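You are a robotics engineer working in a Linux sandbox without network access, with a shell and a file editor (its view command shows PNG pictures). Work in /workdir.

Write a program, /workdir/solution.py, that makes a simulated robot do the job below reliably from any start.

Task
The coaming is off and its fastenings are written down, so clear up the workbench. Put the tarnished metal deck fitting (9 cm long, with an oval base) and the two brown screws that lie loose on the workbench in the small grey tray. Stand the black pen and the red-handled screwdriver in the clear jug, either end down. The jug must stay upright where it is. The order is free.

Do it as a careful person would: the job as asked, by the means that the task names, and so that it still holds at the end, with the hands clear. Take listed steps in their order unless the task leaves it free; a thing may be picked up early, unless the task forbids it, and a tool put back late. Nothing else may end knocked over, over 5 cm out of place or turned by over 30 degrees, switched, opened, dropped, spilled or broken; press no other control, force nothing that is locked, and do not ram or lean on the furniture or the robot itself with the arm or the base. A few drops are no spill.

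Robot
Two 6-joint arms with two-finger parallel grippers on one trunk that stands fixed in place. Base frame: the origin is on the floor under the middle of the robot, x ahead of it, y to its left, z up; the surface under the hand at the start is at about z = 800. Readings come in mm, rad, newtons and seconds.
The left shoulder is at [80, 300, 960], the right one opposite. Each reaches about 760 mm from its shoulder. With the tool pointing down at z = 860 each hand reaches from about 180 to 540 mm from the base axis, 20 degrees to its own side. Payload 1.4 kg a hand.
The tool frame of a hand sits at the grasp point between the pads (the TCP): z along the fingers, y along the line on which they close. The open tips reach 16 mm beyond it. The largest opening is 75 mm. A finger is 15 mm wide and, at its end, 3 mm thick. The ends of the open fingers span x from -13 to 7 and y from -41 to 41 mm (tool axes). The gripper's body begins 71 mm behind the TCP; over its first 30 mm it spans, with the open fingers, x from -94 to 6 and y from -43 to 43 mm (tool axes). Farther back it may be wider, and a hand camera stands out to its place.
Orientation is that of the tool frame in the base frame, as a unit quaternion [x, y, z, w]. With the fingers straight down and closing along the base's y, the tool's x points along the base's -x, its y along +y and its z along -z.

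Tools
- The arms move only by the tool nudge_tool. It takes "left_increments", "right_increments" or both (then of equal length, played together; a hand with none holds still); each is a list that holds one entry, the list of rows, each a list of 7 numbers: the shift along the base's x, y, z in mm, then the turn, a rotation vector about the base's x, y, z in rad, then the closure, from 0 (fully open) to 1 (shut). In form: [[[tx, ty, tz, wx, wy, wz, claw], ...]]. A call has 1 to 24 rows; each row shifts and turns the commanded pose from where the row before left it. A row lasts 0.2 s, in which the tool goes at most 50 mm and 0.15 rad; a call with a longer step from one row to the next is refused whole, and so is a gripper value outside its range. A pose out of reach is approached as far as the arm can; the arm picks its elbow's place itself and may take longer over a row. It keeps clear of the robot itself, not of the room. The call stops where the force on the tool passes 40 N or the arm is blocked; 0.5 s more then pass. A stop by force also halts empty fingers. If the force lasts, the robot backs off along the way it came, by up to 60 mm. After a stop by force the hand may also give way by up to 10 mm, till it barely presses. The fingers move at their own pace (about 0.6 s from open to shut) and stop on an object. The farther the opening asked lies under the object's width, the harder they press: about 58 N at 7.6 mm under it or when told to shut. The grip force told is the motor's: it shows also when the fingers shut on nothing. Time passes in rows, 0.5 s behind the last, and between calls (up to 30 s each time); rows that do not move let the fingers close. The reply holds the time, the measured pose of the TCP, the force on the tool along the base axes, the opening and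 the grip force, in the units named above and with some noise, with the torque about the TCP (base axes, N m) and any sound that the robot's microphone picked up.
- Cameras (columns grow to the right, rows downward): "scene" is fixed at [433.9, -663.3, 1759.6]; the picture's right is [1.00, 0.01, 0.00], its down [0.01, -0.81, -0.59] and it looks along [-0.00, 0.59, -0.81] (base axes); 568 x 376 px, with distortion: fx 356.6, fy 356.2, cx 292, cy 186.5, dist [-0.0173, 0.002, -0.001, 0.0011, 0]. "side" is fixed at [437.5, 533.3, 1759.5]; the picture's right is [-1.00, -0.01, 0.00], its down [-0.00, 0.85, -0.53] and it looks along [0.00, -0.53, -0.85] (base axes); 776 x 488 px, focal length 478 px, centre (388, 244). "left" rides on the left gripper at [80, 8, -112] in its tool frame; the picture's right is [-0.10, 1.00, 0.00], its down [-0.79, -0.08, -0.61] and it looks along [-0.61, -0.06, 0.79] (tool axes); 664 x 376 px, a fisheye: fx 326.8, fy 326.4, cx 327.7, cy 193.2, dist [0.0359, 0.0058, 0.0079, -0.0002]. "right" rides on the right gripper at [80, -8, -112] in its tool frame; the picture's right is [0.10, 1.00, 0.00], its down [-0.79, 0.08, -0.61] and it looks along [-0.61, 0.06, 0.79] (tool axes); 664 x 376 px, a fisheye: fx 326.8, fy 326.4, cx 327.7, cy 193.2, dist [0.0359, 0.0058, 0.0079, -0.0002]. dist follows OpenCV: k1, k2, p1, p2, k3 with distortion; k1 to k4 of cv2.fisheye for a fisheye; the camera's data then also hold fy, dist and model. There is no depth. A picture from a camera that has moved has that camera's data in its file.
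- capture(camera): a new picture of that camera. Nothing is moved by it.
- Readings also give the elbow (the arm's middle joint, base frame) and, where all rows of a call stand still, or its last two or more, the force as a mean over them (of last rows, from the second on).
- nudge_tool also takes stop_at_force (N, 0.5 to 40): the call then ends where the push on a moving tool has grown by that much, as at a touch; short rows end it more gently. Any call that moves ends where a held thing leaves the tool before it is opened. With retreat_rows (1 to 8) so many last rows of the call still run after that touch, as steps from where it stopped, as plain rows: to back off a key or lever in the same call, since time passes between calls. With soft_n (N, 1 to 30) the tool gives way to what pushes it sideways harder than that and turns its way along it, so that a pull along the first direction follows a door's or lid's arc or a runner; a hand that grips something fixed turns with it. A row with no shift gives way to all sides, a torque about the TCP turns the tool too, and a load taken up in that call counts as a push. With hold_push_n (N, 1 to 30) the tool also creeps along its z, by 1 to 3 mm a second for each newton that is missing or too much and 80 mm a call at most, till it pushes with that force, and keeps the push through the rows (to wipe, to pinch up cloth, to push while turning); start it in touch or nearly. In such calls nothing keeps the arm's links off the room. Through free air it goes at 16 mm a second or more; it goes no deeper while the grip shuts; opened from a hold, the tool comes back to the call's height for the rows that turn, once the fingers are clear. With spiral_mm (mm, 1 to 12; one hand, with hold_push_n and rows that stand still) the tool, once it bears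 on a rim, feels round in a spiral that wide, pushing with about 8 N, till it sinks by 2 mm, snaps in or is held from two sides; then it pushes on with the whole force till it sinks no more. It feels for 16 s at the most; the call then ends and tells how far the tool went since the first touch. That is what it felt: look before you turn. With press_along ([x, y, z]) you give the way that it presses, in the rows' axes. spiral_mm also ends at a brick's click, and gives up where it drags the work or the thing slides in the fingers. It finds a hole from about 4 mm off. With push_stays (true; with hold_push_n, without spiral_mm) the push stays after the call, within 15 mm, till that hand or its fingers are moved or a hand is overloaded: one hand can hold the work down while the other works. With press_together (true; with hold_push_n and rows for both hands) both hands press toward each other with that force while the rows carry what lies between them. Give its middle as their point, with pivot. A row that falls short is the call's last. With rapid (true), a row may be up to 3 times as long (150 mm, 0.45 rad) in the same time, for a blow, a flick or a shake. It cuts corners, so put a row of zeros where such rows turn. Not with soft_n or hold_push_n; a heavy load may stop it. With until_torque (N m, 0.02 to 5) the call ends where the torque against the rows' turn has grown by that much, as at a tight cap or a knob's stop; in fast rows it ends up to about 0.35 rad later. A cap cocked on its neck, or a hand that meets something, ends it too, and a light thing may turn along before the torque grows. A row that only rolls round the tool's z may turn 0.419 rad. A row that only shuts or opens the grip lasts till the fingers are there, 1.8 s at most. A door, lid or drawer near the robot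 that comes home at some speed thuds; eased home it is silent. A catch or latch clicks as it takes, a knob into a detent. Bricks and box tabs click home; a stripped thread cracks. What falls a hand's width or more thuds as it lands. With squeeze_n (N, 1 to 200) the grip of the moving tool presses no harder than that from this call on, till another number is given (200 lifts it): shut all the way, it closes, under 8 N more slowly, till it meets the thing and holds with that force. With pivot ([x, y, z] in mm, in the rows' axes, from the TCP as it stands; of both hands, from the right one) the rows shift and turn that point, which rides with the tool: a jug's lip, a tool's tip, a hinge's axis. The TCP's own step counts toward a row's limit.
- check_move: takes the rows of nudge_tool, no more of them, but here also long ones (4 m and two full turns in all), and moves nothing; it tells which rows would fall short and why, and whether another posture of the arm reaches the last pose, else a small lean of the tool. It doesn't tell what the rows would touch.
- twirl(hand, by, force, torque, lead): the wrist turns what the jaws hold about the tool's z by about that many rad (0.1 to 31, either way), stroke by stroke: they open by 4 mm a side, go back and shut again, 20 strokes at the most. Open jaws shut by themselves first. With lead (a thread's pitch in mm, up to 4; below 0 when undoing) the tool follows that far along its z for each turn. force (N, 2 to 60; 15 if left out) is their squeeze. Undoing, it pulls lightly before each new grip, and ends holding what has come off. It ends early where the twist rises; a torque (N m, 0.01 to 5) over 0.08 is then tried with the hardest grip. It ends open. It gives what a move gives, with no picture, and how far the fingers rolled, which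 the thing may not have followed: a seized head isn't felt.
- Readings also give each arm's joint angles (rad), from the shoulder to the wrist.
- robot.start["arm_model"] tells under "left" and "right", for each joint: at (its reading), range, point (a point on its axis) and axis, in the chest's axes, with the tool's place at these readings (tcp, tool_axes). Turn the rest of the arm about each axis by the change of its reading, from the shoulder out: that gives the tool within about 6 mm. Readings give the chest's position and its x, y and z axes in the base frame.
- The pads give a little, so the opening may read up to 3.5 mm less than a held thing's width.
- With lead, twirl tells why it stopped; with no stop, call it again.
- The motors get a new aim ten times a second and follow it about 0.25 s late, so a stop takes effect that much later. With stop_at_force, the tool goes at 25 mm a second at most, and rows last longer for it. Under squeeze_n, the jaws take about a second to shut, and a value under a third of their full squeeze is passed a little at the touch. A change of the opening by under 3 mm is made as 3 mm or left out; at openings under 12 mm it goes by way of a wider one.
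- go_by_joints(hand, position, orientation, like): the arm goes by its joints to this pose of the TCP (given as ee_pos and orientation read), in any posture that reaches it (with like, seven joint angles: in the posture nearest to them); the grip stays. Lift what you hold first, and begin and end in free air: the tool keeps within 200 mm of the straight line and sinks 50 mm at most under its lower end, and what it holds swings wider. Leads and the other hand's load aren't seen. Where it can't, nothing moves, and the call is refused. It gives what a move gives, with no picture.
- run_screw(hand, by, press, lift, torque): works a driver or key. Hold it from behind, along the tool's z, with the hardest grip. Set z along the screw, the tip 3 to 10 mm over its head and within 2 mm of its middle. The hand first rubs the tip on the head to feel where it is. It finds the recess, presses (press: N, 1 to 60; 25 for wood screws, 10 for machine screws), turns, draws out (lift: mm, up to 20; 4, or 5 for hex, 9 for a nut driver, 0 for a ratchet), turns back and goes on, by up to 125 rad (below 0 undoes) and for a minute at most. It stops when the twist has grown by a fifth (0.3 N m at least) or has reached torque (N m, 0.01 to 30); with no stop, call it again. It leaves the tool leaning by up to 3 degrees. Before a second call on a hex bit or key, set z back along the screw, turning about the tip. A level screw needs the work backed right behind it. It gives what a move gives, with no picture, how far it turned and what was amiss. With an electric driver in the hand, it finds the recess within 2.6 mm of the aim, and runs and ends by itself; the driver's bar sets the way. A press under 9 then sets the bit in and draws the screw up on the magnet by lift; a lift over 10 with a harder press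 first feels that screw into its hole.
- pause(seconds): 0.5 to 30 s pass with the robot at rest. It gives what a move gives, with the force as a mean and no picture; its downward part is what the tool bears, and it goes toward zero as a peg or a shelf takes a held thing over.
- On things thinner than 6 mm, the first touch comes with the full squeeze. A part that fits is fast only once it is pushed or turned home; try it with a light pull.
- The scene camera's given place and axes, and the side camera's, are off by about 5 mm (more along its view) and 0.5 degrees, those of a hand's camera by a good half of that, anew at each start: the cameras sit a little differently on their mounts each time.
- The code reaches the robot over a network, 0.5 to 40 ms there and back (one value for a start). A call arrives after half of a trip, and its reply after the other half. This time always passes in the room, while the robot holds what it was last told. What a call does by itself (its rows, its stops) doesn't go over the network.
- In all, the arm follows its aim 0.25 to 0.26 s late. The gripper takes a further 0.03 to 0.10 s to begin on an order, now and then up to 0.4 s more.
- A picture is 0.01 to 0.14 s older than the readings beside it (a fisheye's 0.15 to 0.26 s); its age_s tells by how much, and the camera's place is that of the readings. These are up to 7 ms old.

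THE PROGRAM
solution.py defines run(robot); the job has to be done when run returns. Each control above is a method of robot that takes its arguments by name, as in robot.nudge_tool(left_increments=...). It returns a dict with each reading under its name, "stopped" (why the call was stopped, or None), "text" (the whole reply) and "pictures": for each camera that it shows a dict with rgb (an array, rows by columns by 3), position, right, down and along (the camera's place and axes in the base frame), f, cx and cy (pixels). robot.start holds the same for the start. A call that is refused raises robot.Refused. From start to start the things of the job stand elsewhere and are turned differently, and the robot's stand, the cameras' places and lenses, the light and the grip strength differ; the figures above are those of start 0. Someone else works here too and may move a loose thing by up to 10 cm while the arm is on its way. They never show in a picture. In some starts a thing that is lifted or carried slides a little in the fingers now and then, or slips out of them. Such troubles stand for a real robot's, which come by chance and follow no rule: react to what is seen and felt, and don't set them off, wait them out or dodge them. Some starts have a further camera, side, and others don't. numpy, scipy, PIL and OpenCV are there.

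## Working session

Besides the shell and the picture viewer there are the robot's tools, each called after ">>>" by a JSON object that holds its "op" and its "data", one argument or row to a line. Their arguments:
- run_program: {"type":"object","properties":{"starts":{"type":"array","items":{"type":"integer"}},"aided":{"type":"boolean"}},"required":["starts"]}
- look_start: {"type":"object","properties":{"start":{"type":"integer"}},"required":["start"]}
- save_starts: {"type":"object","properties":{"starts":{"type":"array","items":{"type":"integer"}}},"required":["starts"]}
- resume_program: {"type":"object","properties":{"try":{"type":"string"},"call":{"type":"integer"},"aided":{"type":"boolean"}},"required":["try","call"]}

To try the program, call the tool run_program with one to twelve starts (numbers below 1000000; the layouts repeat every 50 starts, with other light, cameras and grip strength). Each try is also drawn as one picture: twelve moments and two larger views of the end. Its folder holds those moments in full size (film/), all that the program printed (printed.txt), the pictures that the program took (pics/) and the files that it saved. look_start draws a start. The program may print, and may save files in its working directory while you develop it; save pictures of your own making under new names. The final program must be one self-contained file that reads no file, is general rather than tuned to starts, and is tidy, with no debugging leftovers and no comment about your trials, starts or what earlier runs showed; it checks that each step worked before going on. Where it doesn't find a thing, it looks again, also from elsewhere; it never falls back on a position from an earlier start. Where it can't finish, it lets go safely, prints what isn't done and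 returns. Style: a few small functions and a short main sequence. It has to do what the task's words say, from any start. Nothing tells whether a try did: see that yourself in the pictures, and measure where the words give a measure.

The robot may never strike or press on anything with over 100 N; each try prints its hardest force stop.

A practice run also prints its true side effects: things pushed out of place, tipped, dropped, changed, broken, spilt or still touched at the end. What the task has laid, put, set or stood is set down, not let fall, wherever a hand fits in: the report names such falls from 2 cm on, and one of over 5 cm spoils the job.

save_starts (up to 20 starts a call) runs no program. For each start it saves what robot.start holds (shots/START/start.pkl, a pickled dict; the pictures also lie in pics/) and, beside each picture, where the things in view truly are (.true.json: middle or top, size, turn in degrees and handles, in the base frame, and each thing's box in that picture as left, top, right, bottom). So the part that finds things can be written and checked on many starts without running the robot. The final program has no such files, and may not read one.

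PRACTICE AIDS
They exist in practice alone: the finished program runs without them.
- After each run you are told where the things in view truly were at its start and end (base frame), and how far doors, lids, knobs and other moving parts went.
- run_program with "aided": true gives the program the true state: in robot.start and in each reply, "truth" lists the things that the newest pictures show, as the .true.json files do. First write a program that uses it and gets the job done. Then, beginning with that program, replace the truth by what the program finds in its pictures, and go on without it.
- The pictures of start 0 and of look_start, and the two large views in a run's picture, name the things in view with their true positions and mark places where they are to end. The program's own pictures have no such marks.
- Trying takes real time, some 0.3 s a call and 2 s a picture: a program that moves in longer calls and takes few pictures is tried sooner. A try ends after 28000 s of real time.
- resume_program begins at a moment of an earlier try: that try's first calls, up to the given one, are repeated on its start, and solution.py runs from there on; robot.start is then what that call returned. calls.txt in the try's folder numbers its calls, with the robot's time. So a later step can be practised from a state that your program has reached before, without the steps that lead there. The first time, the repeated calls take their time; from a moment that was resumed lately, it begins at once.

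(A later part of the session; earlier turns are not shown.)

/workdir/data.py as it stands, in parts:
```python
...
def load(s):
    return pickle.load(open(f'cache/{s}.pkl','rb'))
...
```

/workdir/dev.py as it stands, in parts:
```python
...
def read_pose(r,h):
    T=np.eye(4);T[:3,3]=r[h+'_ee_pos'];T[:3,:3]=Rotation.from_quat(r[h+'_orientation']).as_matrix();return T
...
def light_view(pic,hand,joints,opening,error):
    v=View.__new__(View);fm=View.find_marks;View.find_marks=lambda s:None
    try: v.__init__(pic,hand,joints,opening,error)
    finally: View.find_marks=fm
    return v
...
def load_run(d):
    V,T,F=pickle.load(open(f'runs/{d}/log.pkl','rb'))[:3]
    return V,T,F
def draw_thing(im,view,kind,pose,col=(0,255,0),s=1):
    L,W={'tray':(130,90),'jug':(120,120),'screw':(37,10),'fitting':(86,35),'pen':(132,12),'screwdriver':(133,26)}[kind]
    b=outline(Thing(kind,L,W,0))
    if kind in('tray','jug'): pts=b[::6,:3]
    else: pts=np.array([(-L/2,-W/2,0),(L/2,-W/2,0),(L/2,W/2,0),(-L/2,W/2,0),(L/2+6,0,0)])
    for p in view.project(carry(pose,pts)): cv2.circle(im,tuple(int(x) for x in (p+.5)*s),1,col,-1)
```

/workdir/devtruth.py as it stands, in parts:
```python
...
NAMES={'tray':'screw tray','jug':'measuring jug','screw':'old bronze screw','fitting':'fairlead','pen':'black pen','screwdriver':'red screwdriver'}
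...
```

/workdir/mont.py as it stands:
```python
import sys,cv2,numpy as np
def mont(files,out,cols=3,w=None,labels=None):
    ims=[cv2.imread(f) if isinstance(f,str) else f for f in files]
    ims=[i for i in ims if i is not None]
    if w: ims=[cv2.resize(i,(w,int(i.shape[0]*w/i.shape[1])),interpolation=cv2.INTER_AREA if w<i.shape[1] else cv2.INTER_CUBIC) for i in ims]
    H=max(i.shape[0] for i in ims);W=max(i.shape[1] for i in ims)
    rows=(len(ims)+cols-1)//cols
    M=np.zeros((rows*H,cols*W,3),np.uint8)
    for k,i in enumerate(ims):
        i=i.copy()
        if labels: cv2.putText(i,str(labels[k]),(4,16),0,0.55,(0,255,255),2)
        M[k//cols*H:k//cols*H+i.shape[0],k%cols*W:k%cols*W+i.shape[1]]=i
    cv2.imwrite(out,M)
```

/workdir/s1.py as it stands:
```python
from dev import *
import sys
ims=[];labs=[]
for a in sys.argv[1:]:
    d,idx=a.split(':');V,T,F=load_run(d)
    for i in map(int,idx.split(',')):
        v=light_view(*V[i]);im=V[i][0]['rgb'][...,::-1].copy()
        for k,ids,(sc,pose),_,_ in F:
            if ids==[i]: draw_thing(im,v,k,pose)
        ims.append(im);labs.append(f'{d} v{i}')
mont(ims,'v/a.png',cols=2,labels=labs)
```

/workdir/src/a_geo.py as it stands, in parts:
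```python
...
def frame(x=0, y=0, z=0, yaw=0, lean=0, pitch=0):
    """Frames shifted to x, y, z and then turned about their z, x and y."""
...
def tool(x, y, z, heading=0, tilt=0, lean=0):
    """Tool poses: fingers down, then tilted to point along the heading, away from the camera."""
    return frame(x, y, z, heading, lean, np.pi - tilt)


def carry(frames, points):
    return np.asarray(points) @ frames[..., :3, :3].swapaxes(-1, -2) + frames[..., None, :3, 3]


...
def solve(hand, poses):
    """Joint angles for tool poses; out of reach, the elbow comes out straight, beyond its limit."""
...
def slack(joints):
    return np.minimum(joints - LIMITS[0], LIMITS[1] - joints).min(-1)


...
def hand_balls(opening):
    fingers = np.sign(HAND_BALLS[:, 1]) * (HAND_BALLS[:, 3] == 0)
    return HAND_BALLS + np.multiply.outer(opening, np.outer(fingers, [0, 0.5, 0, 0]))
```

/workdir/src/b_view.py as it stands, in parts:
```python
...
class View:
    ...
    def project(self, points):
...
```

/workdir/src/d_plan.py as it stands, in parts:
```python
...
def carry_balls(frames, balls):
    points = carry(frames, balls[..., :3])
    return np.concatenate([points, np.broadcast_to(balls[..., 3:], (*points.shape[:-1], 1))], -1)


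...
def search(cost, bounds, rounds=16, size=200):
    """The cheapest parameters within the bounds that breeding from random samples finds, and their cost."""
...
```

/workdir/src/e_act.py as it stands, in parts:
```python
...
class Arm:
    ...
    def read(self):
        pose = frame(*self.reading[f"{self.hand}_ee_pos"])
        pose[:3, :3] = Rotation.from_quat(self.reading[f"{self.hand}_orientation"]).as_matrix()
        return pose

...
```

```bash
cd /workdir && cat > ev.py <<'EOF'
import sys,re
# terse view of events: only what is unusual
for d in sys.argv[1:]:
    print('==',d);L=open(f'runs/{d}/events.txt').read().split('\n');last=''
    for l in L:
        show=False
        if re.search('TROUBLE|TEXT|LAG|route free|end cpu',l): show=True
        if 'MOVED' in l and re.search('jug|tray|wedge|battery|charger',l): show=True
        m=re.search(r'find (\w+) v\d+ ([-\d.]+) \S+ off\(([-\d]+),([-\d]+),([-\d]+)\)',l)
        if m:
            k,s,x,y,a=m.group(1),*map(float,m.groups()[1:])
            if (x*x+y*y)**.5>(11 if k=='fitting' else 6) or abs(a)>12 or s<{'jug':.35,'pen':.3,'fitting':.35,'screw':.45}.get(k,.6): show=True
        m=re.search(r'touch high ([-\d.]+) miss \[\s*([-\d.]+)\s+([-\d.]+)',l)
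        if m and (abs(float(m.group(1)))>6 or max(abs(float(m.group(2))),abs(float(m.group(3))))>5): show=True
        m=re.search(r'held v\d+ (\w+) .*frame \[(.*)\]',l)
        if m:
            v=[float(x) for x in m.group(2).split()];v[2]-=16*(m.group(1)=='fitting')
            show=max(map(abs,v))>8
        if 'plan_p' in l: last=l
        if show:
            if 'touch' in l or 'gripped' in l:
                if last: print(last);last=''
            print(l[:150])
EOF
python3 ev.py 011_start{3,4,5,6,7,8}
```

```text
== 011_start3
 106.8    MOVED screw tray [453. 239. 816.] by 10
 135.9 plan_put InTray (482,252,820|h-81 t14 l10) 5.4 clear 16
 144.2   touch high 6.2 miss [ 6.7 -0.5] [ 0.  -1.3  0.4] Fz 5.0 w 3.7
 154.3 find fitting v16 0.52 (621,157|89) off(-33,20,-64) z820 reg 0.4deg 1.7mm
 158.9 find fitting v17 0.53 (637,141|143) off(-17,4,-10) z820 reg 0.4deg 0.7mm
 163.7 find fitting v18 0.50 (641,138|149) off(-13,1,-4) z820 reg 0.3deg 3.6mm
 178.3   LAG [-12.   4. -44.] [ 1.  5. -0.]
 183.6   held v19 fitting w 27.3 true centre in planned frame [-13.   2.  18.]
 183.6 plan_put InTray (429,234,826|h0 t30 l3) 7.4 clear 10
 192.6   touch high 3.1 miss [11.9 -3.8] [-0.4 -2.4  0.1] Fz 3.2 w 27.3
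 203.9 plan_pick pen right (637,-352,819|h26 t23 l-16) open 50 OnBench [3108.9, 15.6]
 213.8   touch high 6.7 miss [ 3.2 -0.4] [ 0.3 -1.  -0. ] Fz 5.6 w 50.6
 217.8 TEXT heard: thud
 217.8 TROUBLE follow stopped in row 6 (right hand): the held thing left the tool; the commanded pose is now the measured one
 222.0 find pen v21 0.50 (647,-355|-144) off(-4,-6,-178) z806 reg 0.3deg 1.1mm
 225.7 find pen v22 0.51 (648,-355|-144) off(-3,-6,-178) z806 reg 0.3deg 2.2mm
 225.7 plan_pick pen right (649,-348,819|h25 t24 l-19) open 48 OnBench [7432.8, 18.2]
 236.1   touch high 7.2 miss [ 2.9 -0.2] [-0.2 -0.9  0.1] Fz 4.1 w 48.0
 259.4 find pen v23 0.73 (431,-115|-56) off(4,-4,-179) z806 reg 0.6deg 1.8mm
 325.4 plan_put InJug (589,-85,931|h44 t54 l4) 4.5 clear 13
 337.6   touch high 11.1 miss [3.7 0.8] [ 0.6 -2.1  0.3] Fz 3.0 w 25.3
 348.1 TEXT left hand out of reach, approached as far as the arm can: row 9 (row 9: joint 4 at its end (1 is at the shoulder); short by 8.0 mm and 0.0
 348.1   LAG [-55.  47.  17.] [ 3.  5. 25.]
 352.6   LAG [-53.  45.  13.] [ 1.  3. 24.]
 355.8 TEXT left hand out of reach, approached as far as the arm can: row 5 (row 5: joint 4 at its end (1 is at the shoulder); short by 22.0 mm and 0.
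 355.8   LAG [-30.  48.  13.] [ 3. -1. 26.]
 359.1   LAG [-30.  48.  13.] [ 5. -0. 26.]
 362.2   LAG [-34.  47.  14.] [ 6.  1. 25.]
 382.1 find tray v27 0.56 (452,237|9) off(1,-2,-1) z816 
 382.1 end cpu 131
== 011_start4
  45.0 find pen v0 0.35 (705,-272|53) off(1,2,179) z806 
 152.2    MOVED screw tray [548. 193. 816.] by 4
 152.2 find fitting v16 0.74 (694,212|69) off(-10,2,20) z820 reg 0.3deg 5.3mm
 152.2 plan_pick fitting left (683,200,822|h54 t42 l-20) open 72 InTray [24.9, 26.5]
 163.4   touch high 10.0 miss [ 4.7 -0.3] [ 0.6 -1.9  0.3] Fz 3.1 w 72.0
 165.2 TROUBLE pick the fitting wasn't gripped
 171.4 find fitting v17 0.49 (670,215|100) off(-34,5,51) z820 reg 0.2deg 2.7mm
 176.6 find fitting v18 0.74 (694,209|66) off(-10,-1,17) z820 reg 0.4deg 2.2mm
 180.0 find fitting v19 0.72 (682,213|69) off(-22,3,20) z820 reg 0.3deg 2.0mm
 180.0 plan_pick fitting left (671,202,821|h45 t40 l-15) open 74 InTray [24.3, 24.4]
 190.2   touch high 6.1 miss [ 0.8 -0.4] [ 0.6  0.1 -0.1] Fz 4.5 w 75.0
 193.5   LAG [ -8.   1. -37.] [ 0.  3. -0.]
 199.7   held v20 fitting w 10.9 true centre in planned frame [16. 16. 15.]
 206.2   LAG [14. -4. 15.] [-3. -4. -0.]
 199.7 plan_put InTray (544,198,826|h-56 t37 l-17) 7.6 clear 9
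 207.7   touch high 25.8 miss [15.7 -4.8] [-2.5 -4.3 -0.4] Fz 2.5 w 10.9
 209.5   LAG [-19.   3. -34.] [1. 6. 0.]
 214.2   held v21 fitting w 10.9 true centre in planned frame [13. 18. 15.]
 214.2 plan_put InTray (539,192,828|h-45 t35 l-16) 5.9 clear 10
 223.4   touch high 27.9 miss [ 8.7 -3.3] [-0.9 -2.8 -0.2] Fz 5.1 w 10.9
 225.2   LAG [-11.   2. -34.] [0. 5. 0.]
 228.3   held v22 fitting w 10.9 true centre in planned frame [12. 21. 17.]
 228.3 plan_put InTray (547,210,826|h-67 t38 l-13) 8.9 clear 9
 236.1   touch high 25.4 miss [ 4.9 -3.1] [-1.3 -1.9 -0.3] Fz 3.3 w 10.9
 249.4    MOVED screw tray [555. 188. 816.] by 7
 249.4 plan_pick pen right (675,-304,819|h30 t29 l-18) open 44 OnBench [8281.8, 24.2]
 258.6   touch high 13.8 miss [ 0.4 -0.1] [-0.1 -0.2  0.1] Fz 3.6 w 43.6
 260.4 TROUBLE pick the pen wasn't gripped
 265.3 plan_pick pen right (677,-299,818|h19 t33 l-16) open 52 OnBench [8204.0, 26.8]
 274.8   touch high 13.5 miss [ 1.7 -1.6] [-0.  -0.4  0. ] Fz 3.9 w 51.6
 276.6 TROUBLE pick the pen wasn't gripped
 281.5 TROUBLE plan_pick there is no good grip on the pen
 281.5 TROUBLE plan_pick there is no good grip on the pen
 311.6   held v27 screwdriver w 26.4 true centre in planned frame [ 7.  9. -6.]
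 311.6 plan_put InJug (653,-38,927|h23 t64 l-0) 5.1 clear 8
 324.0   touch high 19.3 miss [2.7 0.8] [ 0.7 -2.5 -0.2] Fz 2.6 w 26.2
 332.2 plan_put InJug (654,-44,927|h15 t64 l-1) 5.3 clear 7
 343.4   touch high 18.2 miss [2.7 0.7] [ 0.6 -1.7 -0.3] Fz 2.7 w 26.2
 350.9 plan_put InJug (653,-41,927|h20 t64 l0) 5.3 clear 8
 363.2   touch high 17.5 miss [4.3 1.8] [ 1.2 -2.7 -0.3] Fz 3.6 w 25.9
 410.0 find tray v30 0.56 (555,188|95) off(0,0,-0) z816 
 410.0 find pen v30 0.32 (706,-271|53) off(2,3,179) z806 
 445.1 plan_pick pen right (691,-279,818|h22 t36 l-18) open 52 OnBench [8372.5, 21.2]
 455.2   touch high 13.3 miss [0.8 0.8] [-0.1 -0.4 -0. ] Fz 4.7 w 52.0
 457.1 TROUBLE pick the pen wasn't gripped
 462.6 plan_pick pen right (685,-286,818|h23 t35 l-20) open 52 OnBench [8208.8, 22.0]
 472.7   touch high 14.5 miss [1.8 1.1] [ 0.1 -0.6 -0.2] Fz 4.3 w 52.0
 474.5 TROUBLE pick the pen wasn't gripped
 480.2 plan_pick pen right (687,-283,818|h25 t33 l-20) open 51 OnBench [8208.6, 22.7]
 490.2   touch high 13.6 miss [ 2.7 -1.3] [ 0.  -0.8 -0.2] Fz 3.7 w 51.0
 492.0 TROUBLE pick the pen wasn't gripped
 498.8 plan_pick pen right (678,-298,818|h26 t32 l-20) open 52 OnBench [8287.2, 22.3]
 510.0   touch high 14.2 miss [ 1.6 -1.5] [-0.2 -0.3 -0.3] Fz 4.2 w 52.0
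 511.8 TROUBLE pick the pen wasn't gripped
== 011_start5
  43.5 find pen v0 0.23 (642,-108|-26) off(-3,1,1) z806 
  43.5 find fitting v0 0.30 (661,125|37) off(-2,4,0) z820 
  43.5 find screw v0 0.64 (399,161|54) off(-6,-4,0) z805 
 110.6 find screw v14 0.46 (482,148|138) off(-4,-15,25) z804 reg 0.3deg 0.4mm
 114.7 find screw v15 0.82 (479,155|112) off(-7,-8,-1) z804 reg 0.6deg 1.7mm
 159.3 find fitting v17 0.39 (622,113|103) off(-41,-8,66) z820 reg 0.8deg 2.8mm
 164.7 find fitting v18 0.56 (652,117|34) off(-11,-4,-3) z820 reg 0.4deg 2.3mm
 168.6 plan_pick fitting left (644,115,820|h22 t34 l-12) open 74 InTray [18.1, 18.2]
 180.9   touch high 8.7 miss [ 0.7 -1.1] [-0.3 -0.7  0.1] Fz 3.9 w 74.8
 188.7   held v20 fitting w 11.9 true centre in planned frame [7. 9. 9.]
 188.7 plan_put InTray (562,288,824|h-42 t34 l-7) 8.1 clear 10
 196.0   touch high 15.2 miss [ 4.9 -0.2] [-0.8 -1.1 -0.1] Fz 2.7 w 11.6
 201.6   held v21 fitting w 11.6 true centre in planned frame [ 5. 12.  9.]
 201.6 plan_put InTray (575,271,824|h-10 t33 l-15) 6.3 clear 10
 208.8   touch high 15.6 miss [7.1 1.5] [ 0.4 -2.2 -0.2] Fz 3.9 w 11.6
 221.2 plan_pick pen right (639,-113,818|h-23 t31 l17) open 52 OnBench [1550.3, 16.0]
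 232.7   touch high 10.5 miss [1.  0.8] [ 0.  -0.8 -0.2] Fz 5.2 w 52.1
 234.4 TROUBLE pick the pen wasn't gripped
 239.6 plan_pick pen right (637,-112,819|h-22 t29 l17) open 50 OnBench [1554.0, 16.2]
 251.5   touch high 10.2 miss [2.7 1.1] [ 0.1 -1.2  0.2] Fz 5.5 w 50.0
 253.2 TROUBLE pick the pen wasn't gripped
 253.2   route free 14 (14,48)
 259.4 plan_pick pen right (644,-115,818|h-17 t34 l14) open 52 OnBench [1552.3, 15.9]
 270.7   touch high 9.1 miss [ 2.4 -0.2] [-0.1 -0.4  0. ] Fz 5.3 w 52.1
 272.6 TROUBLE pick the pen wasn't gripped
 278.9 plan_pick pen right (643,-114,818|h-18 t34 l14) open 50 OnBench [1619.0, 15.9]
 290.4   touch high 8.5 miss [0.  0.2] [-0.3 -0.4 -0.1] Fz 4.7 w 50.0
 293.6   LAG [ -4.  -2. -34.] [-1.  2. -0.]
 293.6   route free 10 (10,69)
 318.6   route free 10 (54,10)
 339.3 plan_put InJug (599,13,930|h24 t61 l0) 2.8 clear 10
 349.0   touch high 14.2 miss [0.6 1.4] [ 0.8 -1.3 -0.1] Fz 2.1 w 25.1
 356.4 plan_put InJug (599,14,930|h31 t62 l-0) 3.0 clear 10
 367.9   touch high 13.5 miss [3.  1.4] [ 0.8 -2.3 -0. ] Fz 3.9 w 25.1
 411.9 find tray v29 0.56 (577,279|132) off(-2,-1,-0) z816 
 411.9 find pen v29 0.57 (390,-358|86) off(0,9,180) z806 
 446.4 find pen v41 0.71 (390,-362|86) off(0,5,180) z806 reg 0.8deg 9.7mm
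 467.6   held v42 pen w 9.7 true centre in planned frame [-9.  7. -2.]
 493.8    MOVED measuring jug [611.  12. 872.] by 20
 526.7 find tray v43 0.57 (577,280|132) off(-2,0,-0) z816 
 526.7 end cpu 250
== 011_start6
 125.7 plan_put InTray (433,295,819|h-22 t4 l-5) 4.7 clear 18
 134.1   touch high 8.5 miss [ 1.4 -1.4] [-0.1 -0.3  0.3] Fz 6.2 w 3.8
 144.9    MOVED screw tray [466. 291. 816.] by 5
 144.9 plan_pick fitting left (695,157,821|h28 t43 l-18) open 74 OnBench [28.1, 25.0]
 154.4   touch high 13.8 miss [3.5 0.3] [ 0.5 -0.5  0.2] Fz 4.3 w 74.5
 156.2 TROUBLE pick the fitting wasn't gripped
 162.0 plan_pick fitting left (693,156,821|h33 t43 l-20) open 74 OnBench [26.5, 25.3]
 171.1   touch high 14.4 miss [ 2.8 -1.7] [ 0.1  0.4 -0.2] Fz 5.1 w 74.5
 172.8 TROUBLE pick the fitting wasn't gripped
 178.6 plan_pick fitting left (694,156,822|h34 t43 l-20) open 74 OnBench [27.1, 25.1]
 187.7   touch high 14.7 miss [ 1.4 -1.4] [ 0.3 -0.7  0. ] Fz 4.4 w 74.5
 189.4 TROUBLE pick the fitting wasn't gripped
 195.8 plan_pick fitting left (693,156,822|h35 t43 l-20) open 74 OnBench [26.8, 25.2]
 205.8   touch high 14.4 miss [2.6 1.1] [ 0.3 -0.7  0.4] Fz 5.6 w 74.5
 207.5 TROUBLE pick the fitting wasn't gripped
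 233.8 TROUBLE follow stopped in row 1 (right hand): the held thing left the tool; the commanded pose is now the measured one
 264.3 plan_put InJug (625,-178,931|h11 t55 l0) 0.5 clear 15
 277.3   touch high 4.7 miss [5.2 1.3] [ 0.5 -2.9  0.3] Fz 4.0 w 25.1
 355.4 plan_pick fitting left (693,157,821|h28 t43 l-17) open 74 OnBench [26.5, 24.3]
 367.2   touch high 13.5 miss [3.7 1. ] [ 0.4 -1.3  0.3] Fz 4.9 w 75.0
 368.9 TROUBLE pick the fitting wasn't gripped
 375.5 plan_pick fitting left (695,158,822|h30 t43 l-20) open 74 OnBench [27.8, 25.3]
 385.7   touch high 14.2 miss [ 1.6 -0.1] [ 0.1 -0.4  0.4] Fz 4.0 w 75.0
 387.4   LAG [ -5.   1. -34.] [ 1.  2. -0.]
 387.4 TROUBLE pick the fitting wasn't gripped
 393.3 plan_pick fitting left (694,157,822|h33 t43 l-20) open 74 OnBench [27.3, 24.9]
 404.6   touch high 13.6 miss [1.1 0.7] [ 0.5 -0.5  0.1] Fz 5.1 w 75.0
 406.3   LAG [ -5.   0. -34.] [1. 2. 0.]
 406.3 TROUBLE pick the fitting wasn't gripped
 413.4 plan_pick fitting left (692,156,822|h33 t42 l-20) open 73 OnBench [28.0, 26.3]
 424.5   touch high 14.3 miss [ 2.  -1.1] [-0.2 -0.5 -0.3] Fz 4.7 w 75.0
 426.2   LAG [ -5.   1. -32.] [1. 2. 0.]
 426.2 TROUBLE pick the fitting wasn't gripped
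 483.8    MOVED measuring jug [ 625. -180.  872.] by 7
== 011_start7
  44.4 find screw v0 0.62 (264,47|115) off(-6,3,-0) z805 
  71.5    MOVED screw tray [330. 263. 816.] by 86
  71.5 find screw v12 0.83 (261,33|115) off(-9,-11,-0) z805 reg 0.5deg 3.0mm
  89.8   held v13 screw w 3.7 true centre in planned frame [ -0.   1. -14.]
  89.8 find tray v13 0.81 (320,267|72) off(-10,4,1) z816 reg 1.2deg 7.5mm
  93.7 find tray v14 1.03 (323,265|72) off(-7,2,1) z816 reg 0.3deg 0.6mm
 114.3   route free 14 (46,14)
 138.5 find tray v16 0.94 (326,267|72) off(-7,4,1) z816 reg 0.4deg 1.1mm
 138.5 plan_put InTray (338,296,820|h-108 t-10 l7) 4.7 clear 18
 147.5   touch high 6.3 miss [ 3. -0.] [ 0.4 -0.4  0. ] Fz 6.9 w 3.7
 156.3    MOVED screw tray [334. 264. 816.] by 4
 174.7 find tray v18 0.97 (326,266|72) off(-8,2,1) z816 reg 0.2deg 1.8mm
 174.7 plan_put InTray (323,258,822|h72 t6 l-0) 8.2 clear 10
 188.2   touch high 8.2 miss [ 0.1 -0.6] [ 0.7 -0.2  0.1] Fz 4.1 w 29.3
 246.6 TROUBLE follow stopped in row 5 (right hand): the held thing left the tool; the commanded pose is now the measured one
 270.7 plan_put InJug (486,-29,926|h69 t53 l0) 0.0 clear 17
 285.0   touch high -7.2 miss [1.7 1.2] [ 0.9 -1.1  0.1] Fz 4.6 w 12.8
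 297.7 plan_pick screwdriver right (396,-180,818|h117 t-24 l-2) open 66 InJug [7.7, 12.6]
 306.8   touch high 16.9 miss [9.4 9.2] [ 2.1 -2.9  0.3] Fz 4.2 w 65.8
 308.6   LAG [-11. -14. -20.] [-3.  4. -1.]
 308.6 TROUBLE pick the screwdriver wasn't gripped
 314.5 plan_pick screwdriver right (394,-177,817|h113 t-24 l-2) open 62 InJug [6.8, 12.6]
 325.2   touch high 20.6 miss [9.4 8.6] [ 2.5 -3.   0. ] Fz 4.3 w 62.7
 327.0   LAG [-11.  -9. -21.] [-3.  4.  0.]
 327.0 TROUBLE pick the screwdriver wasn't gripped
 327.0   route free 13 (13,45)
 333.1 plan_pick screwdriver right (396,-181,817|h115 t-25 l1) open 63 InJug [8.1, 12.6]
 343.4   touch high 23.2 miss [11.5  9.2] [ 2.6 -3.6  0.2] Fz 4.5 w 62.7
 345.2   LAG [-13. -15. -22.] [-3.  5. -1.]
 345.2 TROUBLE pick the screwdriver wasn't gripped
 351.3    MOVED measuring jug [502. -45. 872.] by 9
 351.3 plan_pick screwdriver right (395,-178,817|h116 t-25 l0) open 65 InJug [7.2, 12.6]
 361.3   touch high 22.5 miss [10.7  8.9] [ 2.6 -3.5  0. ] Fz 6.0 w 65.8
 363.0   LAG [-14. -11. -22.] [-4.  5.  0.]
 363.0 TROUBLE pick the screwdriver wasn't gripped
 372.3    MOVED measuring jug [505. -42. 872.] by 4
 451.3   LAG [13. 12. 14.] [ 3. -4.  0.]
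 442.6 plan_pick screwdriver right (396,-179,817|h107 t-25 l-1) open 59 InJug [7.0, 12.6]
 452.9   touch high 25.5 miss [13.4 11.9] [ 3.  -4.2  0.2] Fz 5.7 w 59.0
 454.6   LAG [-14. -14. -24.] [-4.  5. -0.]
 454.6 TROUBLE pick the screwdriver wasn't gripped
 454.6   route free 10 (10,44)
 461.5    MOVED measuring jug [509. -39. 872.] by 5
 461.5 plan_pick screwdriver right (396,-180,817|h112 t-25 l1) open 61 InJug [7.5, 12.6]
 472.3   touch high 26.2 miss [11.4  9. ] [ 2.5 -3.9  0.1] Fz 5.6 w 60.9
 474.0   LAG [-15. -11. -26.] [-4.  5.  0.]
 474.0 TROUBLE pick the screwdriver wasn't gripped
 480.6    MOVED measuring jug [511. -35. 872.] by 4
 480.6 plan_pick screwdriver right (396,-180,817|h112 t-25 l-1) open 57 InJug [6.6, 12.6]
 490.8   touch high 23.0 miss [11.2  9. ] [ 2.2 -3.  -0.1] Fz 6.3 w 57.0
 492.6   LAG [-13. -10. -21.] [-3.  4.  0.]
 492.6 TROUBLE pick the screwdriver wasn't gripped
 498.9    MOVED measuring jug [516. -32. 872.] by 6
 498.9 plan_pick screwdriver right (395,-180,818|h109 t-25 l-3) open 66 InJug [7.6, 12.6]
 509.9   touch high 21.0 miss [10.5  8.5] [ 2.7 -3.2 -0.5] Fz 5.9 w 66.0
 511.7   LAG [-15. -11. -21.] [-4.  4.  0.]
 511.7 TROUBLE pick the screwdriver wasn't gripped
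 521.2    MOVED measuring jug [519. -27. 872.] by 6
== 011_start8
  43.7 find fitting v0 0.30 (671,145|103) off(-1,-1,1) z820 
 144.5    MOVED screw tray [442. 321. 816.] by 7
 144.5 find fitting v16 0.39 (608,152|86) off(-64,6,-16) z820 reg 0.9deg 6.8mm
 144.5   route free 6 (6,30)
 150.3 find fitting v17 0.55 (665,145|115) off(-7,-1,13) z820 reg 0.2deg 0.9mm
 154.9 find fitting v18 0.42 (659,150|100) off(-13,4,-2) z820 reg 0.4deg 1.4mm
 154.9 plan_pick fitting left (652,159,822|h-67 t31 l17) open 71 InTray [21.3, 22.7]
 166.2   touch high 6.6 miss [ 2.6 -2.2] [-0.5 -0.9 -0.3] Fz 4.9 w 71.0
 175.9 plan_put InTray (427,313,826|h21 t30 l10) 6.7 clear 9
 183.1   touch high 10.9 miss [3.9 0.7] [ 0.9 -1.4 -0.3] Fz 2.8 w 12.5
 277.5 plan_pick screwdriver right (431,-141,818|h104 t-24 l-4) open 65 InJug [8.2, 12.6]
 291.7 TROUBLE pick the screwdriver wasn't gripped
 297.1 find screwdriver v24 0.71 (470,-253|-82) off(0,8,1) z813 reg 0.6deg 1.5mm
 310.9 TROUBLE follow stopped in row 3 (right hand): the arm was blocked; the commanded pose is now the measured one
 310.9   route free 8 (8,44)
 316.6   route free 14 (49,14)
 316.6 plan_pick screwdriver right (460,-199,818|h106 t-24 l-2) open 56 InJug [8.8, 12.6]
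 326.0   touch high 22.7 miss [8.3 5.4] [ 1.5 -2.3  0.1] Fz 4.8 w 56.0
 327.7   LAG [-12.  -7. -24.] [-2.  4.  0.]
 327.7 TROUBLE pick the screwdriver wasn't gripped
 327.7   route free 10 (10,45)
 333.9 plan_pick screwdriver right (459,-199,818|h106 t-23 l-3) open 59 InJug [8.6, 12.6]
 344.5   touch high 19.6 miss [7.2 4.6] [ 1.4 -2.2  0.1] Fz 4.4 w 58.9
 346.2   LAG [-11.  -6. -25.] [-2.  4.  0.]
 346.2 TROUBLE pick the screwdriver wasn't gripped
 355.9    MOVED measuring jug [544. -28. 872.] by 6
 388.8 find tray v28 0.51 (442,322|54) off(0,1,0) z816 
 425.0 plan_pick screwdriver right (460,-198,818|h106 t-23 l-3) open 57 InJug [8.5, 12.6]
 436.3   touch high 18.9 miss [6.9 4.4] [ 1.5 -2.3  0.1] Fz 4.6 w 56.0
 438.0   LAG [-11.  -7. -25.] [-2.  4.  0.]
 438.0 TROUBLE pick the screwdriver wasn't gripped
 438.0   route free 11 (11,45)
 444.8 plan_pick screwdriver right (461,-199,817|h106 t-26 l0) open 57 InJug [8.5, 12.6]
 454.4   touch high 26.9 miss [9.  7.1] [ 1.9 -2.9  0.2] Fz 5.4 w 57.1
 456.1   LAG [-12.  -9. -30.] [-2.  4. -0.]
 456.1 TROUBLE pick the screwdriver wasn't gripped
 456.1   route free 11 (11,46)
 462.1    MOVED measuring jug [548. -26. 872.] by 4
 462.1 plan_pick screwdriver right (461,-200,818|h106 t-23 l-3) open 57 InJug [7.9, 12.6]
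 473.3   touch high 18.7 miss [6.8 6. ] [ 1.3 -2.1  0.2] Fz 4.2 w 57.1
 475.1 TROUBLE pick the screwdriver wasn't gripped
 475.1   route free 11 (11,46)
 481.4 plan_pick screwdriver right (459,-199,818|h106 t-24 l-2) open 62 InJug [8.4, 12.6]
 492.6   touch high 21.2 miss [9.  5.1] [ 1.6 -2.6 -0.1] Fz 4.7 w 62.1
 494.3   LAG [-12.  -7. -25.] [-2.  4.  0.]
 494.3 TROUBLE pick the screwdriver wasn't gripped
```

```bash
cd /workdir && cat devtruth.py | head -30; grep -h "plan_pick screwdriver\|find jug v0\|find screwdriver v0" runs/011_start7/events.txt | head -4;  grep -h "find jug v0\|find screwdriver v0" runs/011_start8/events.txt; python3 - <<'EOF'
import json
for s in (7,8):
    import glob
    f=glob.glob(f'shots/{s}/pics/*scene.true.json')[0];T=json.load(open(f))
    T=T if isinstance(T,list) else T.get('things',T)
    for t in T:
        if t['name'] in('measuring jug','red screwdriver'): print(s,{k:v for k,v in t.items() if k!='box'})
EOF
ls runs/011_start7/pics | grep png | tail -32 | tr '\n' ' '
```

```text
# dev helpers: things and clutter from the truth list (exec after src files)
def make_things():
    tray, jug = Thing("tray", 130, 90, 0), Thing("jug", 120, 120, 0)
    return [tray, jug, Thing("screw", 37, 10, 4, tray), Thing("screw", 37, 10, 4, tray), Thing("fitting", 86, 35, 3, tray),
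            Thing("pen", 132, 12, 5.5, jug), Thing("screwdriver", 133, 26, 13, jug)]
NAMES={'tray':'screw tray','jug':'measuring jug','screw':'old bronze screw','fitting':'fairlead','pen':'black pen','screwdriver':'red screwdriver'}
def true_pose(thing,t):
    yaw=np.radians(t['yaw']);P=frame(*t['centre'][:2],BENCH+thing.level,yaw)
    if thing.kind=='jug': P=P@frame(-20)
    if thing.kind=='pen': P=P@frame(yaw=np.pi)
    return P
def from_truth(T,things):
    used=set()
    for th in things:
        for i,t in enumerate(T):
            if t['name']==NAMES[th.kind] and i not in used: used.add(i);th.pose=true_pose(th,t);break
    clutter=np.zeros((450,780),np.uint8)
    for t in T:
        if t['name'] in ('battery pack','battery charger','wooden wedge'):
            l,w,_=t['size'];P=carry(frame(*t['centre'],np.radians(t['yaw'])),np.array([[l,w,0],[l,-w,0],[-l,-w,0],[-l,w,0]])/2)[:,:2]
            cv2.fillConvexPoly(clutter,np.round((P-CORNER)/2).astype(np.int32)[:,::-1],1)
            if t['name']=='battery pack': x=t['centre'][0];clutter[int((x+140-120)/2):]=1;clutter[:int((x-290-120)/2)]=1
    return clutter>0
  44.4 find screwdriver v0 0.85 (415,-235|-71) off(-3,2,0) z813 
  44.4 find jug v0 0.64 (477,-50|-11) off(-2,0,-0) z872 
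 289.1 plan_pick screwdriver right (394,-178,817|h114 t-25 l-1) open 66 InJug [7.5, 12.6]
 297.7 plan_pick screwdriver right (396,-180,818|h117 t-24 l-2) open 66 InJug [7.7, 12.6]
  43.7 find screwdriver v0 0.83 (437,-200|-82) off(-1,3,2) z813 
  43.7 find jug v0 0.58 (539,-45|-11) off(0,2,0) z872 
7 {'name': 'red screwdriver', 'centre': [418.0, -237.0, 813.0], 'size': [133.0, 26.0, 26.0], 'yaw': -71.0, 'tilt': 0, 'foot_top_z': [800.0, 826.0]}
7 {'name': 'measuring jug', 'centre': [495.0, -50.0, 872.0], 'size': [173.0, 120.0, 145.0], 'yaw': 0.0, 'tilt': 0, 'foot_top_z': [800.0, 945.0], 'handles': [[575.0, -50.0, 880.0]]}
8 {'name': 'red screwdriver', 'centre': [438.0, -203.0, 813.0], 'size': [133.0, 26.0, 26.0], 'yaw': -84.0, 'tilt': 0, 'foot_top_z': [800.0, 826.0]}
8 {'name': 'measuring jug', 'centre': [539.0, -31.0, 872.0], 'size': [173.0, 120.0, 145.0], 'yaw': 89.0, 'tilt': 0, 'foot_top_z': [800.0, 945.0], 'handles': [[541.0, 49.0, 880.0]]}
090_left.png 102_left.png 114_left.png 127_right.png 148_right.png 159_right.png 170_right.png 183_right.png 192_right.png 201_right.png 210_right.png 220_left.png 223_left.png 226_left.png 229_left.png 232_left.png 236_right.png 239_right.png 242_right.png 245_right.png 248_right.png 249_scene.png 250_side.png 254_right.png 262_right.png 271_right.png 280_right.png 289_left.png 293_left.png 296_left.png 299_left.png 302_left.png 
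```

```bash
cd /workdir && cat > s2.py <<'EOF'
from dev import *
ims=[]
for s,cam,h in ((7,'scene','left'),(7,'side','right'),(8,'scene','left'),(8,'side','right'),(0,'scene','left'),(0,'side','right')):
    st=pickle.load(open(f'shots/{s}/start.pkl','rb'))
    if cam not in st['pictures']: continue
    v=light_view(st['pictures'][cam],None,None,0,np.zeros(6));S=4
    im=cv2.resize(st['pictures'][cam]['rgb'][...,::-1],None,fx=S,fy=S,interpolation=cv2.INTER_CUBIC)
    im=(255*(im/255.)**0.6).astype(np.uint8)
    T=read_pose(st,h);B=carry_balls(T,hand_balls(75))
    for b in B[-5:]:
        p=(v.project(b[None,:3])[0]+.5)*S;r=v.picture['f']*b[3]/np.linalg.norm(b[:3]-v.eye)*S
        cv2.circle(im,(int(p[0]),int(p[1])),int(r),(0,255,0),1)
    for q in (carry(T,[(-44,0,-166.4)]),carry(T,[(-144,0,-166.4)]),carry(T,[(0,0,0)])):
        p=(v.project(q)[0]+.5)*S;cv2.circle(im,(int(p[0]),int(p[1])),3,(0,0,255),-1)
    c=((v.project(carry(T,[(-44,0,-130)]))[0])*S).astype(int)
    im=cv2.copyMakeBorder(im,300,300,300,300,0);ims.append(im[c[1]+60:c[1]+540,c[0]+80:c[0]+520])
mont(ims,'v/a.png',cols=3)
EOF
python3 s2.py
```

```text
(no output)
```

View /workdir/v/a.png

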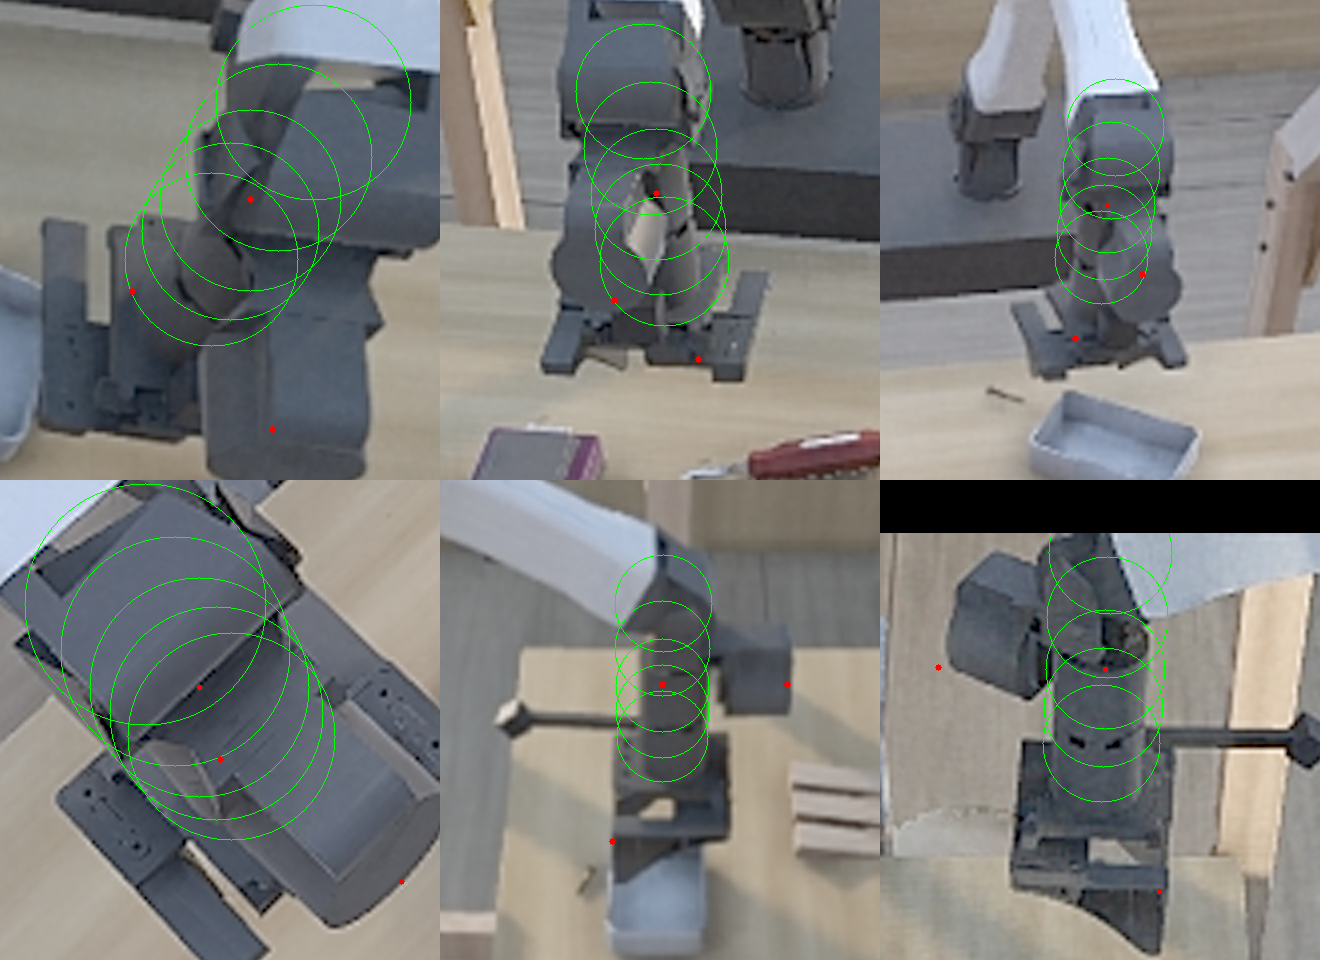

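```bash
cd /workdir && cat > s2.py <<'EOF'
from dev import *
ims=[]
for s,cam,h in ((7,'side','right'),(8,'scene','left'),(8,'side','right'),(2,'side','right'),(5,'scene','left'),(3,'side','right'),(9,'scene','left'),(10,'scene','left')):
    st=pickle.load(open(f'shots/{s}/start.pkl','rb'))
    if cam not in st['pictures'] or len(ims)==6: continue
    v=light_view(st['pictures'][cam],None,None,0,np.zeros(6));S=5
    im=cv2.resize(st['pictures'][cam]['rgb'][...,::-1],None,fx=S,fy=S,interpolation=cv2.INTER_CUBIC)
    im=(255*(im/255.)**0.5).astype(np.uint8)
    T=read_pose(st,h);B=carry_balls(T,hand_balls(75))
    for b in B[:-5]:
        p=(v.project(b[None,:3])[0]+.5)*S
        cv2.circle(im,(int(p[0]),int(p[1])),1,(0,255,0) if b[3]==0 else (0,0,255),-1)
    c=((v.project(carry(T,[(-44,0,-70)]))[0])*S).astype(int)
    im=cv2.copyMakeBorder(im,300,300,300,300,0);ims.append(im[c[1]+110:c[1]+490,c[0]+80:c[0]+520])
mont(ims,'v/a.png',cols=3)
EOF
python3 s2.py
```

```text
(no output)
```

View /workdir/v/a.png

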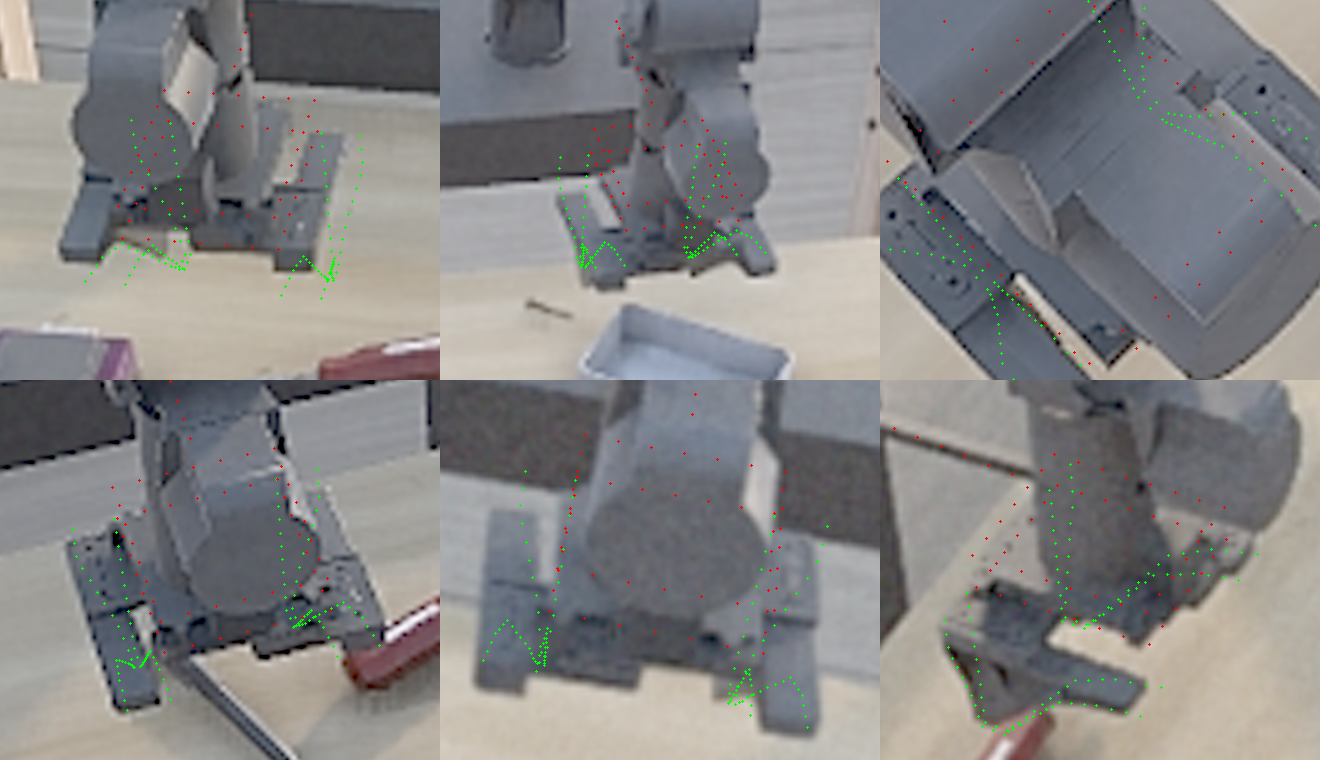

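```bash
cd /workdir && cat > s3.py <<'EOF'
from dev import *
ims=[];labs=[]
for d in sys.argv[2:]:
    V,T,F=load_run(d)
    for k,ids,(sc,pose),_,_ in F:
        if k==sys.argv[1] and len(ids)==1:
            i=ids[0];v=light_view(*V[i]);S=2
            im=cv2.resize(V[i][0]['rgb'][...,::-1],None,fx=S,fy=S,interpolation=cv2.INTER_CUBIC)
            im=(255*(im/255.)**0.7).astype(np.uint8)
            t=min([t for t in T[i][1] if t['name']==NAMES[k]] or [None],key=lambda t:t and np.linalg.norm(pose[:3,3]-t['centre']))
            if not t: continue
            P=frame(*t['centre'][:2],803,np.radians(t['yaw']))
            draw_thing(im,v,k,P,(0,0,255),S);draw_thing(im,v,k,pose,(0,255,0),S)
            c=(v.project(P[None,:3,3]+[0,0,15])[0]*S).astype(int);im=cv2.copyMakeBorder(im,300,300,300,300,0)
            ims.append(im[c[1]+150:c[1]+450,c[0]+150:c[0]+450]);labs.append(f'{d[4:]} v{i} {sc:.2f}')
mont(ims,'v/a.png',cols=4,labels=labs)
EOF
python3 s3.py fitting 009_start0 011_start{0,2,3,5}; python3 - <<'EOF'
import json,glob
for s in range(0,40,5):
    T=json.load(open(glob.glob(f'/workdir/shots/{s}/pics/*scene.true.json')[0]));T=T if isinstance(T,list) else T.get('things',T)
    print([{k:v for k,v in t.items() if k not in('box','name')} for t in T if t['name']=='fairlead'])
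EOF
```

```text
[{'centre': [644.0, 199.0, 820.0], 'size': [86.0, 35.0, 47.0], 'yaw': -139.0, 'tilt': 3, 'foot_top_z': [796.0, 845.0]}]
[{'centre': [663.0, 121.0, 820.0], 'size': [86.0, 35.0, 47.0], 'yaw': 37.0, 'tilt': 3, 'foot_top_z': [796.0, 845.0]}]
[{'centre': [666.0, 235.0, 820.0], 'size': [86.0, 35.0, 47.0], 'yaw': -72.0, 'tilt': 3, 'foot_top_z': [796.0, 845.0]}]
[{'centre': [601.0, 167.0, 820.0], 'size': [86.0, 35.0, 47.0], 'yaw': 100.0, 'tilt': 3, 'foot_top_z': [796.0, 845.0]}]
[{'centre': [628.0, 180.0, 820.0], 'size': [86.0, 35.0, 47.0], 'yaw': -59.0, 'tilt': 3, 'foot_top_z': [796.0, 845.0]}]
[{'centre': [523.0, 187.0, 820.0], 'size': [86.0, 35.0, 47.0], 'yaw': -67.0, 'tilt': 3, 'foot_top_z': [796.0, 845.0]}]
[{'centre': [564.0, 39.0, 820.0], 'size': [86.0, 35.0, 47.0], 'yaw': -90.0, 'tilt': 3, 'foot_top_z': [796.0, 845.0]}]
[{'centre': [624.0, 247.0, 820.0], 'size': [86.0, 35.0, 47.0], 'yaw': 136.0, 'tilt': 3, 'foot_top_z': [796.0, 845.0]}]
```

View /workdir/v/a.png

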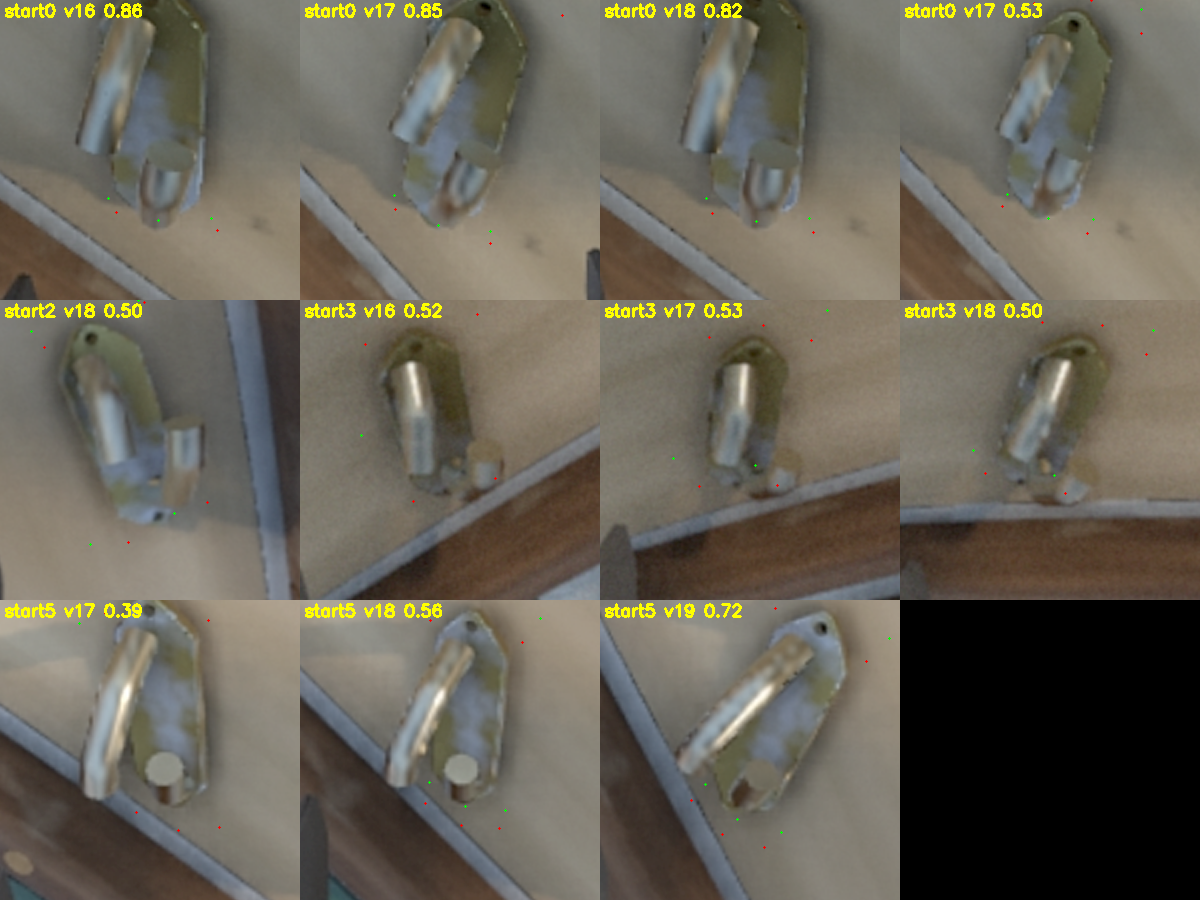

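```bash
cd /workdir && grep -h "find jug v[1-9].*reg" runs/011_start*/events.txt | awk '{print $5,$7}' | tr '\n' ';'; python3 s1.py 011_start2:22,24,26 011_start5:42; python3 - <<'EOF'
from dev import *
for h in ('left',):
  for turn in (-.25,0,.25):
    print([ (round(float(slack(solve(h,tool(x,y,z,yaw+turn,tilt)))),2)) for z in (1005,1025) for x,y,yaw,tilt in ((470, 330, -1.05, 0.35), (450, 170, -0.26, 0.25), (300, 100, -0.44, 0.04), (270, 290, 0, 0), (290, 440, 0, 0))])
print(solve('left',tool(470,330,1005,-1.3,.35)),solve('left',tool(290,440,1005)))
EOF
```

```text
0.53 off(0,-1,0);0.52 off(-0,-0,0);0.47 off(6,6,-0);0.17 off(2,-4,-0);0.31 off(1,-2,-0);0.58 off(4,-3,-0);0.48 off(3,0,-0);0.61 off(-1,2,-0);0.61 off(0,0,-0);0.62 off(-0,-0,-0);0.64 off(-2,-0,-0);0.63 off(-1,-0,-0);0.64 off(-2,-0,-0);0.55 off(4,1,-0);0.53 off(3,1,-0);0.52 off(0,2,-0);0.55 off(1,3,0);[-0.01, 0.22, 0.11, 0.12, 0.11, -0.11, 0.12, 0.02, 0.04, 0.03]
[0.11, 0.22, 0.11, 0.12, 0.11, 0.01, 0.12, 0.02, 0.04, 0.03]
[0.22, 0.21, 0.11, 0.12, 0.11, 0.12, 0.11, 0.02, 0.04, 0.03]
[0.11 0.56 0.98 1.54 0.35 1.4 ] [0.47 0.14 1.58 1.43 0.   0.47]
```

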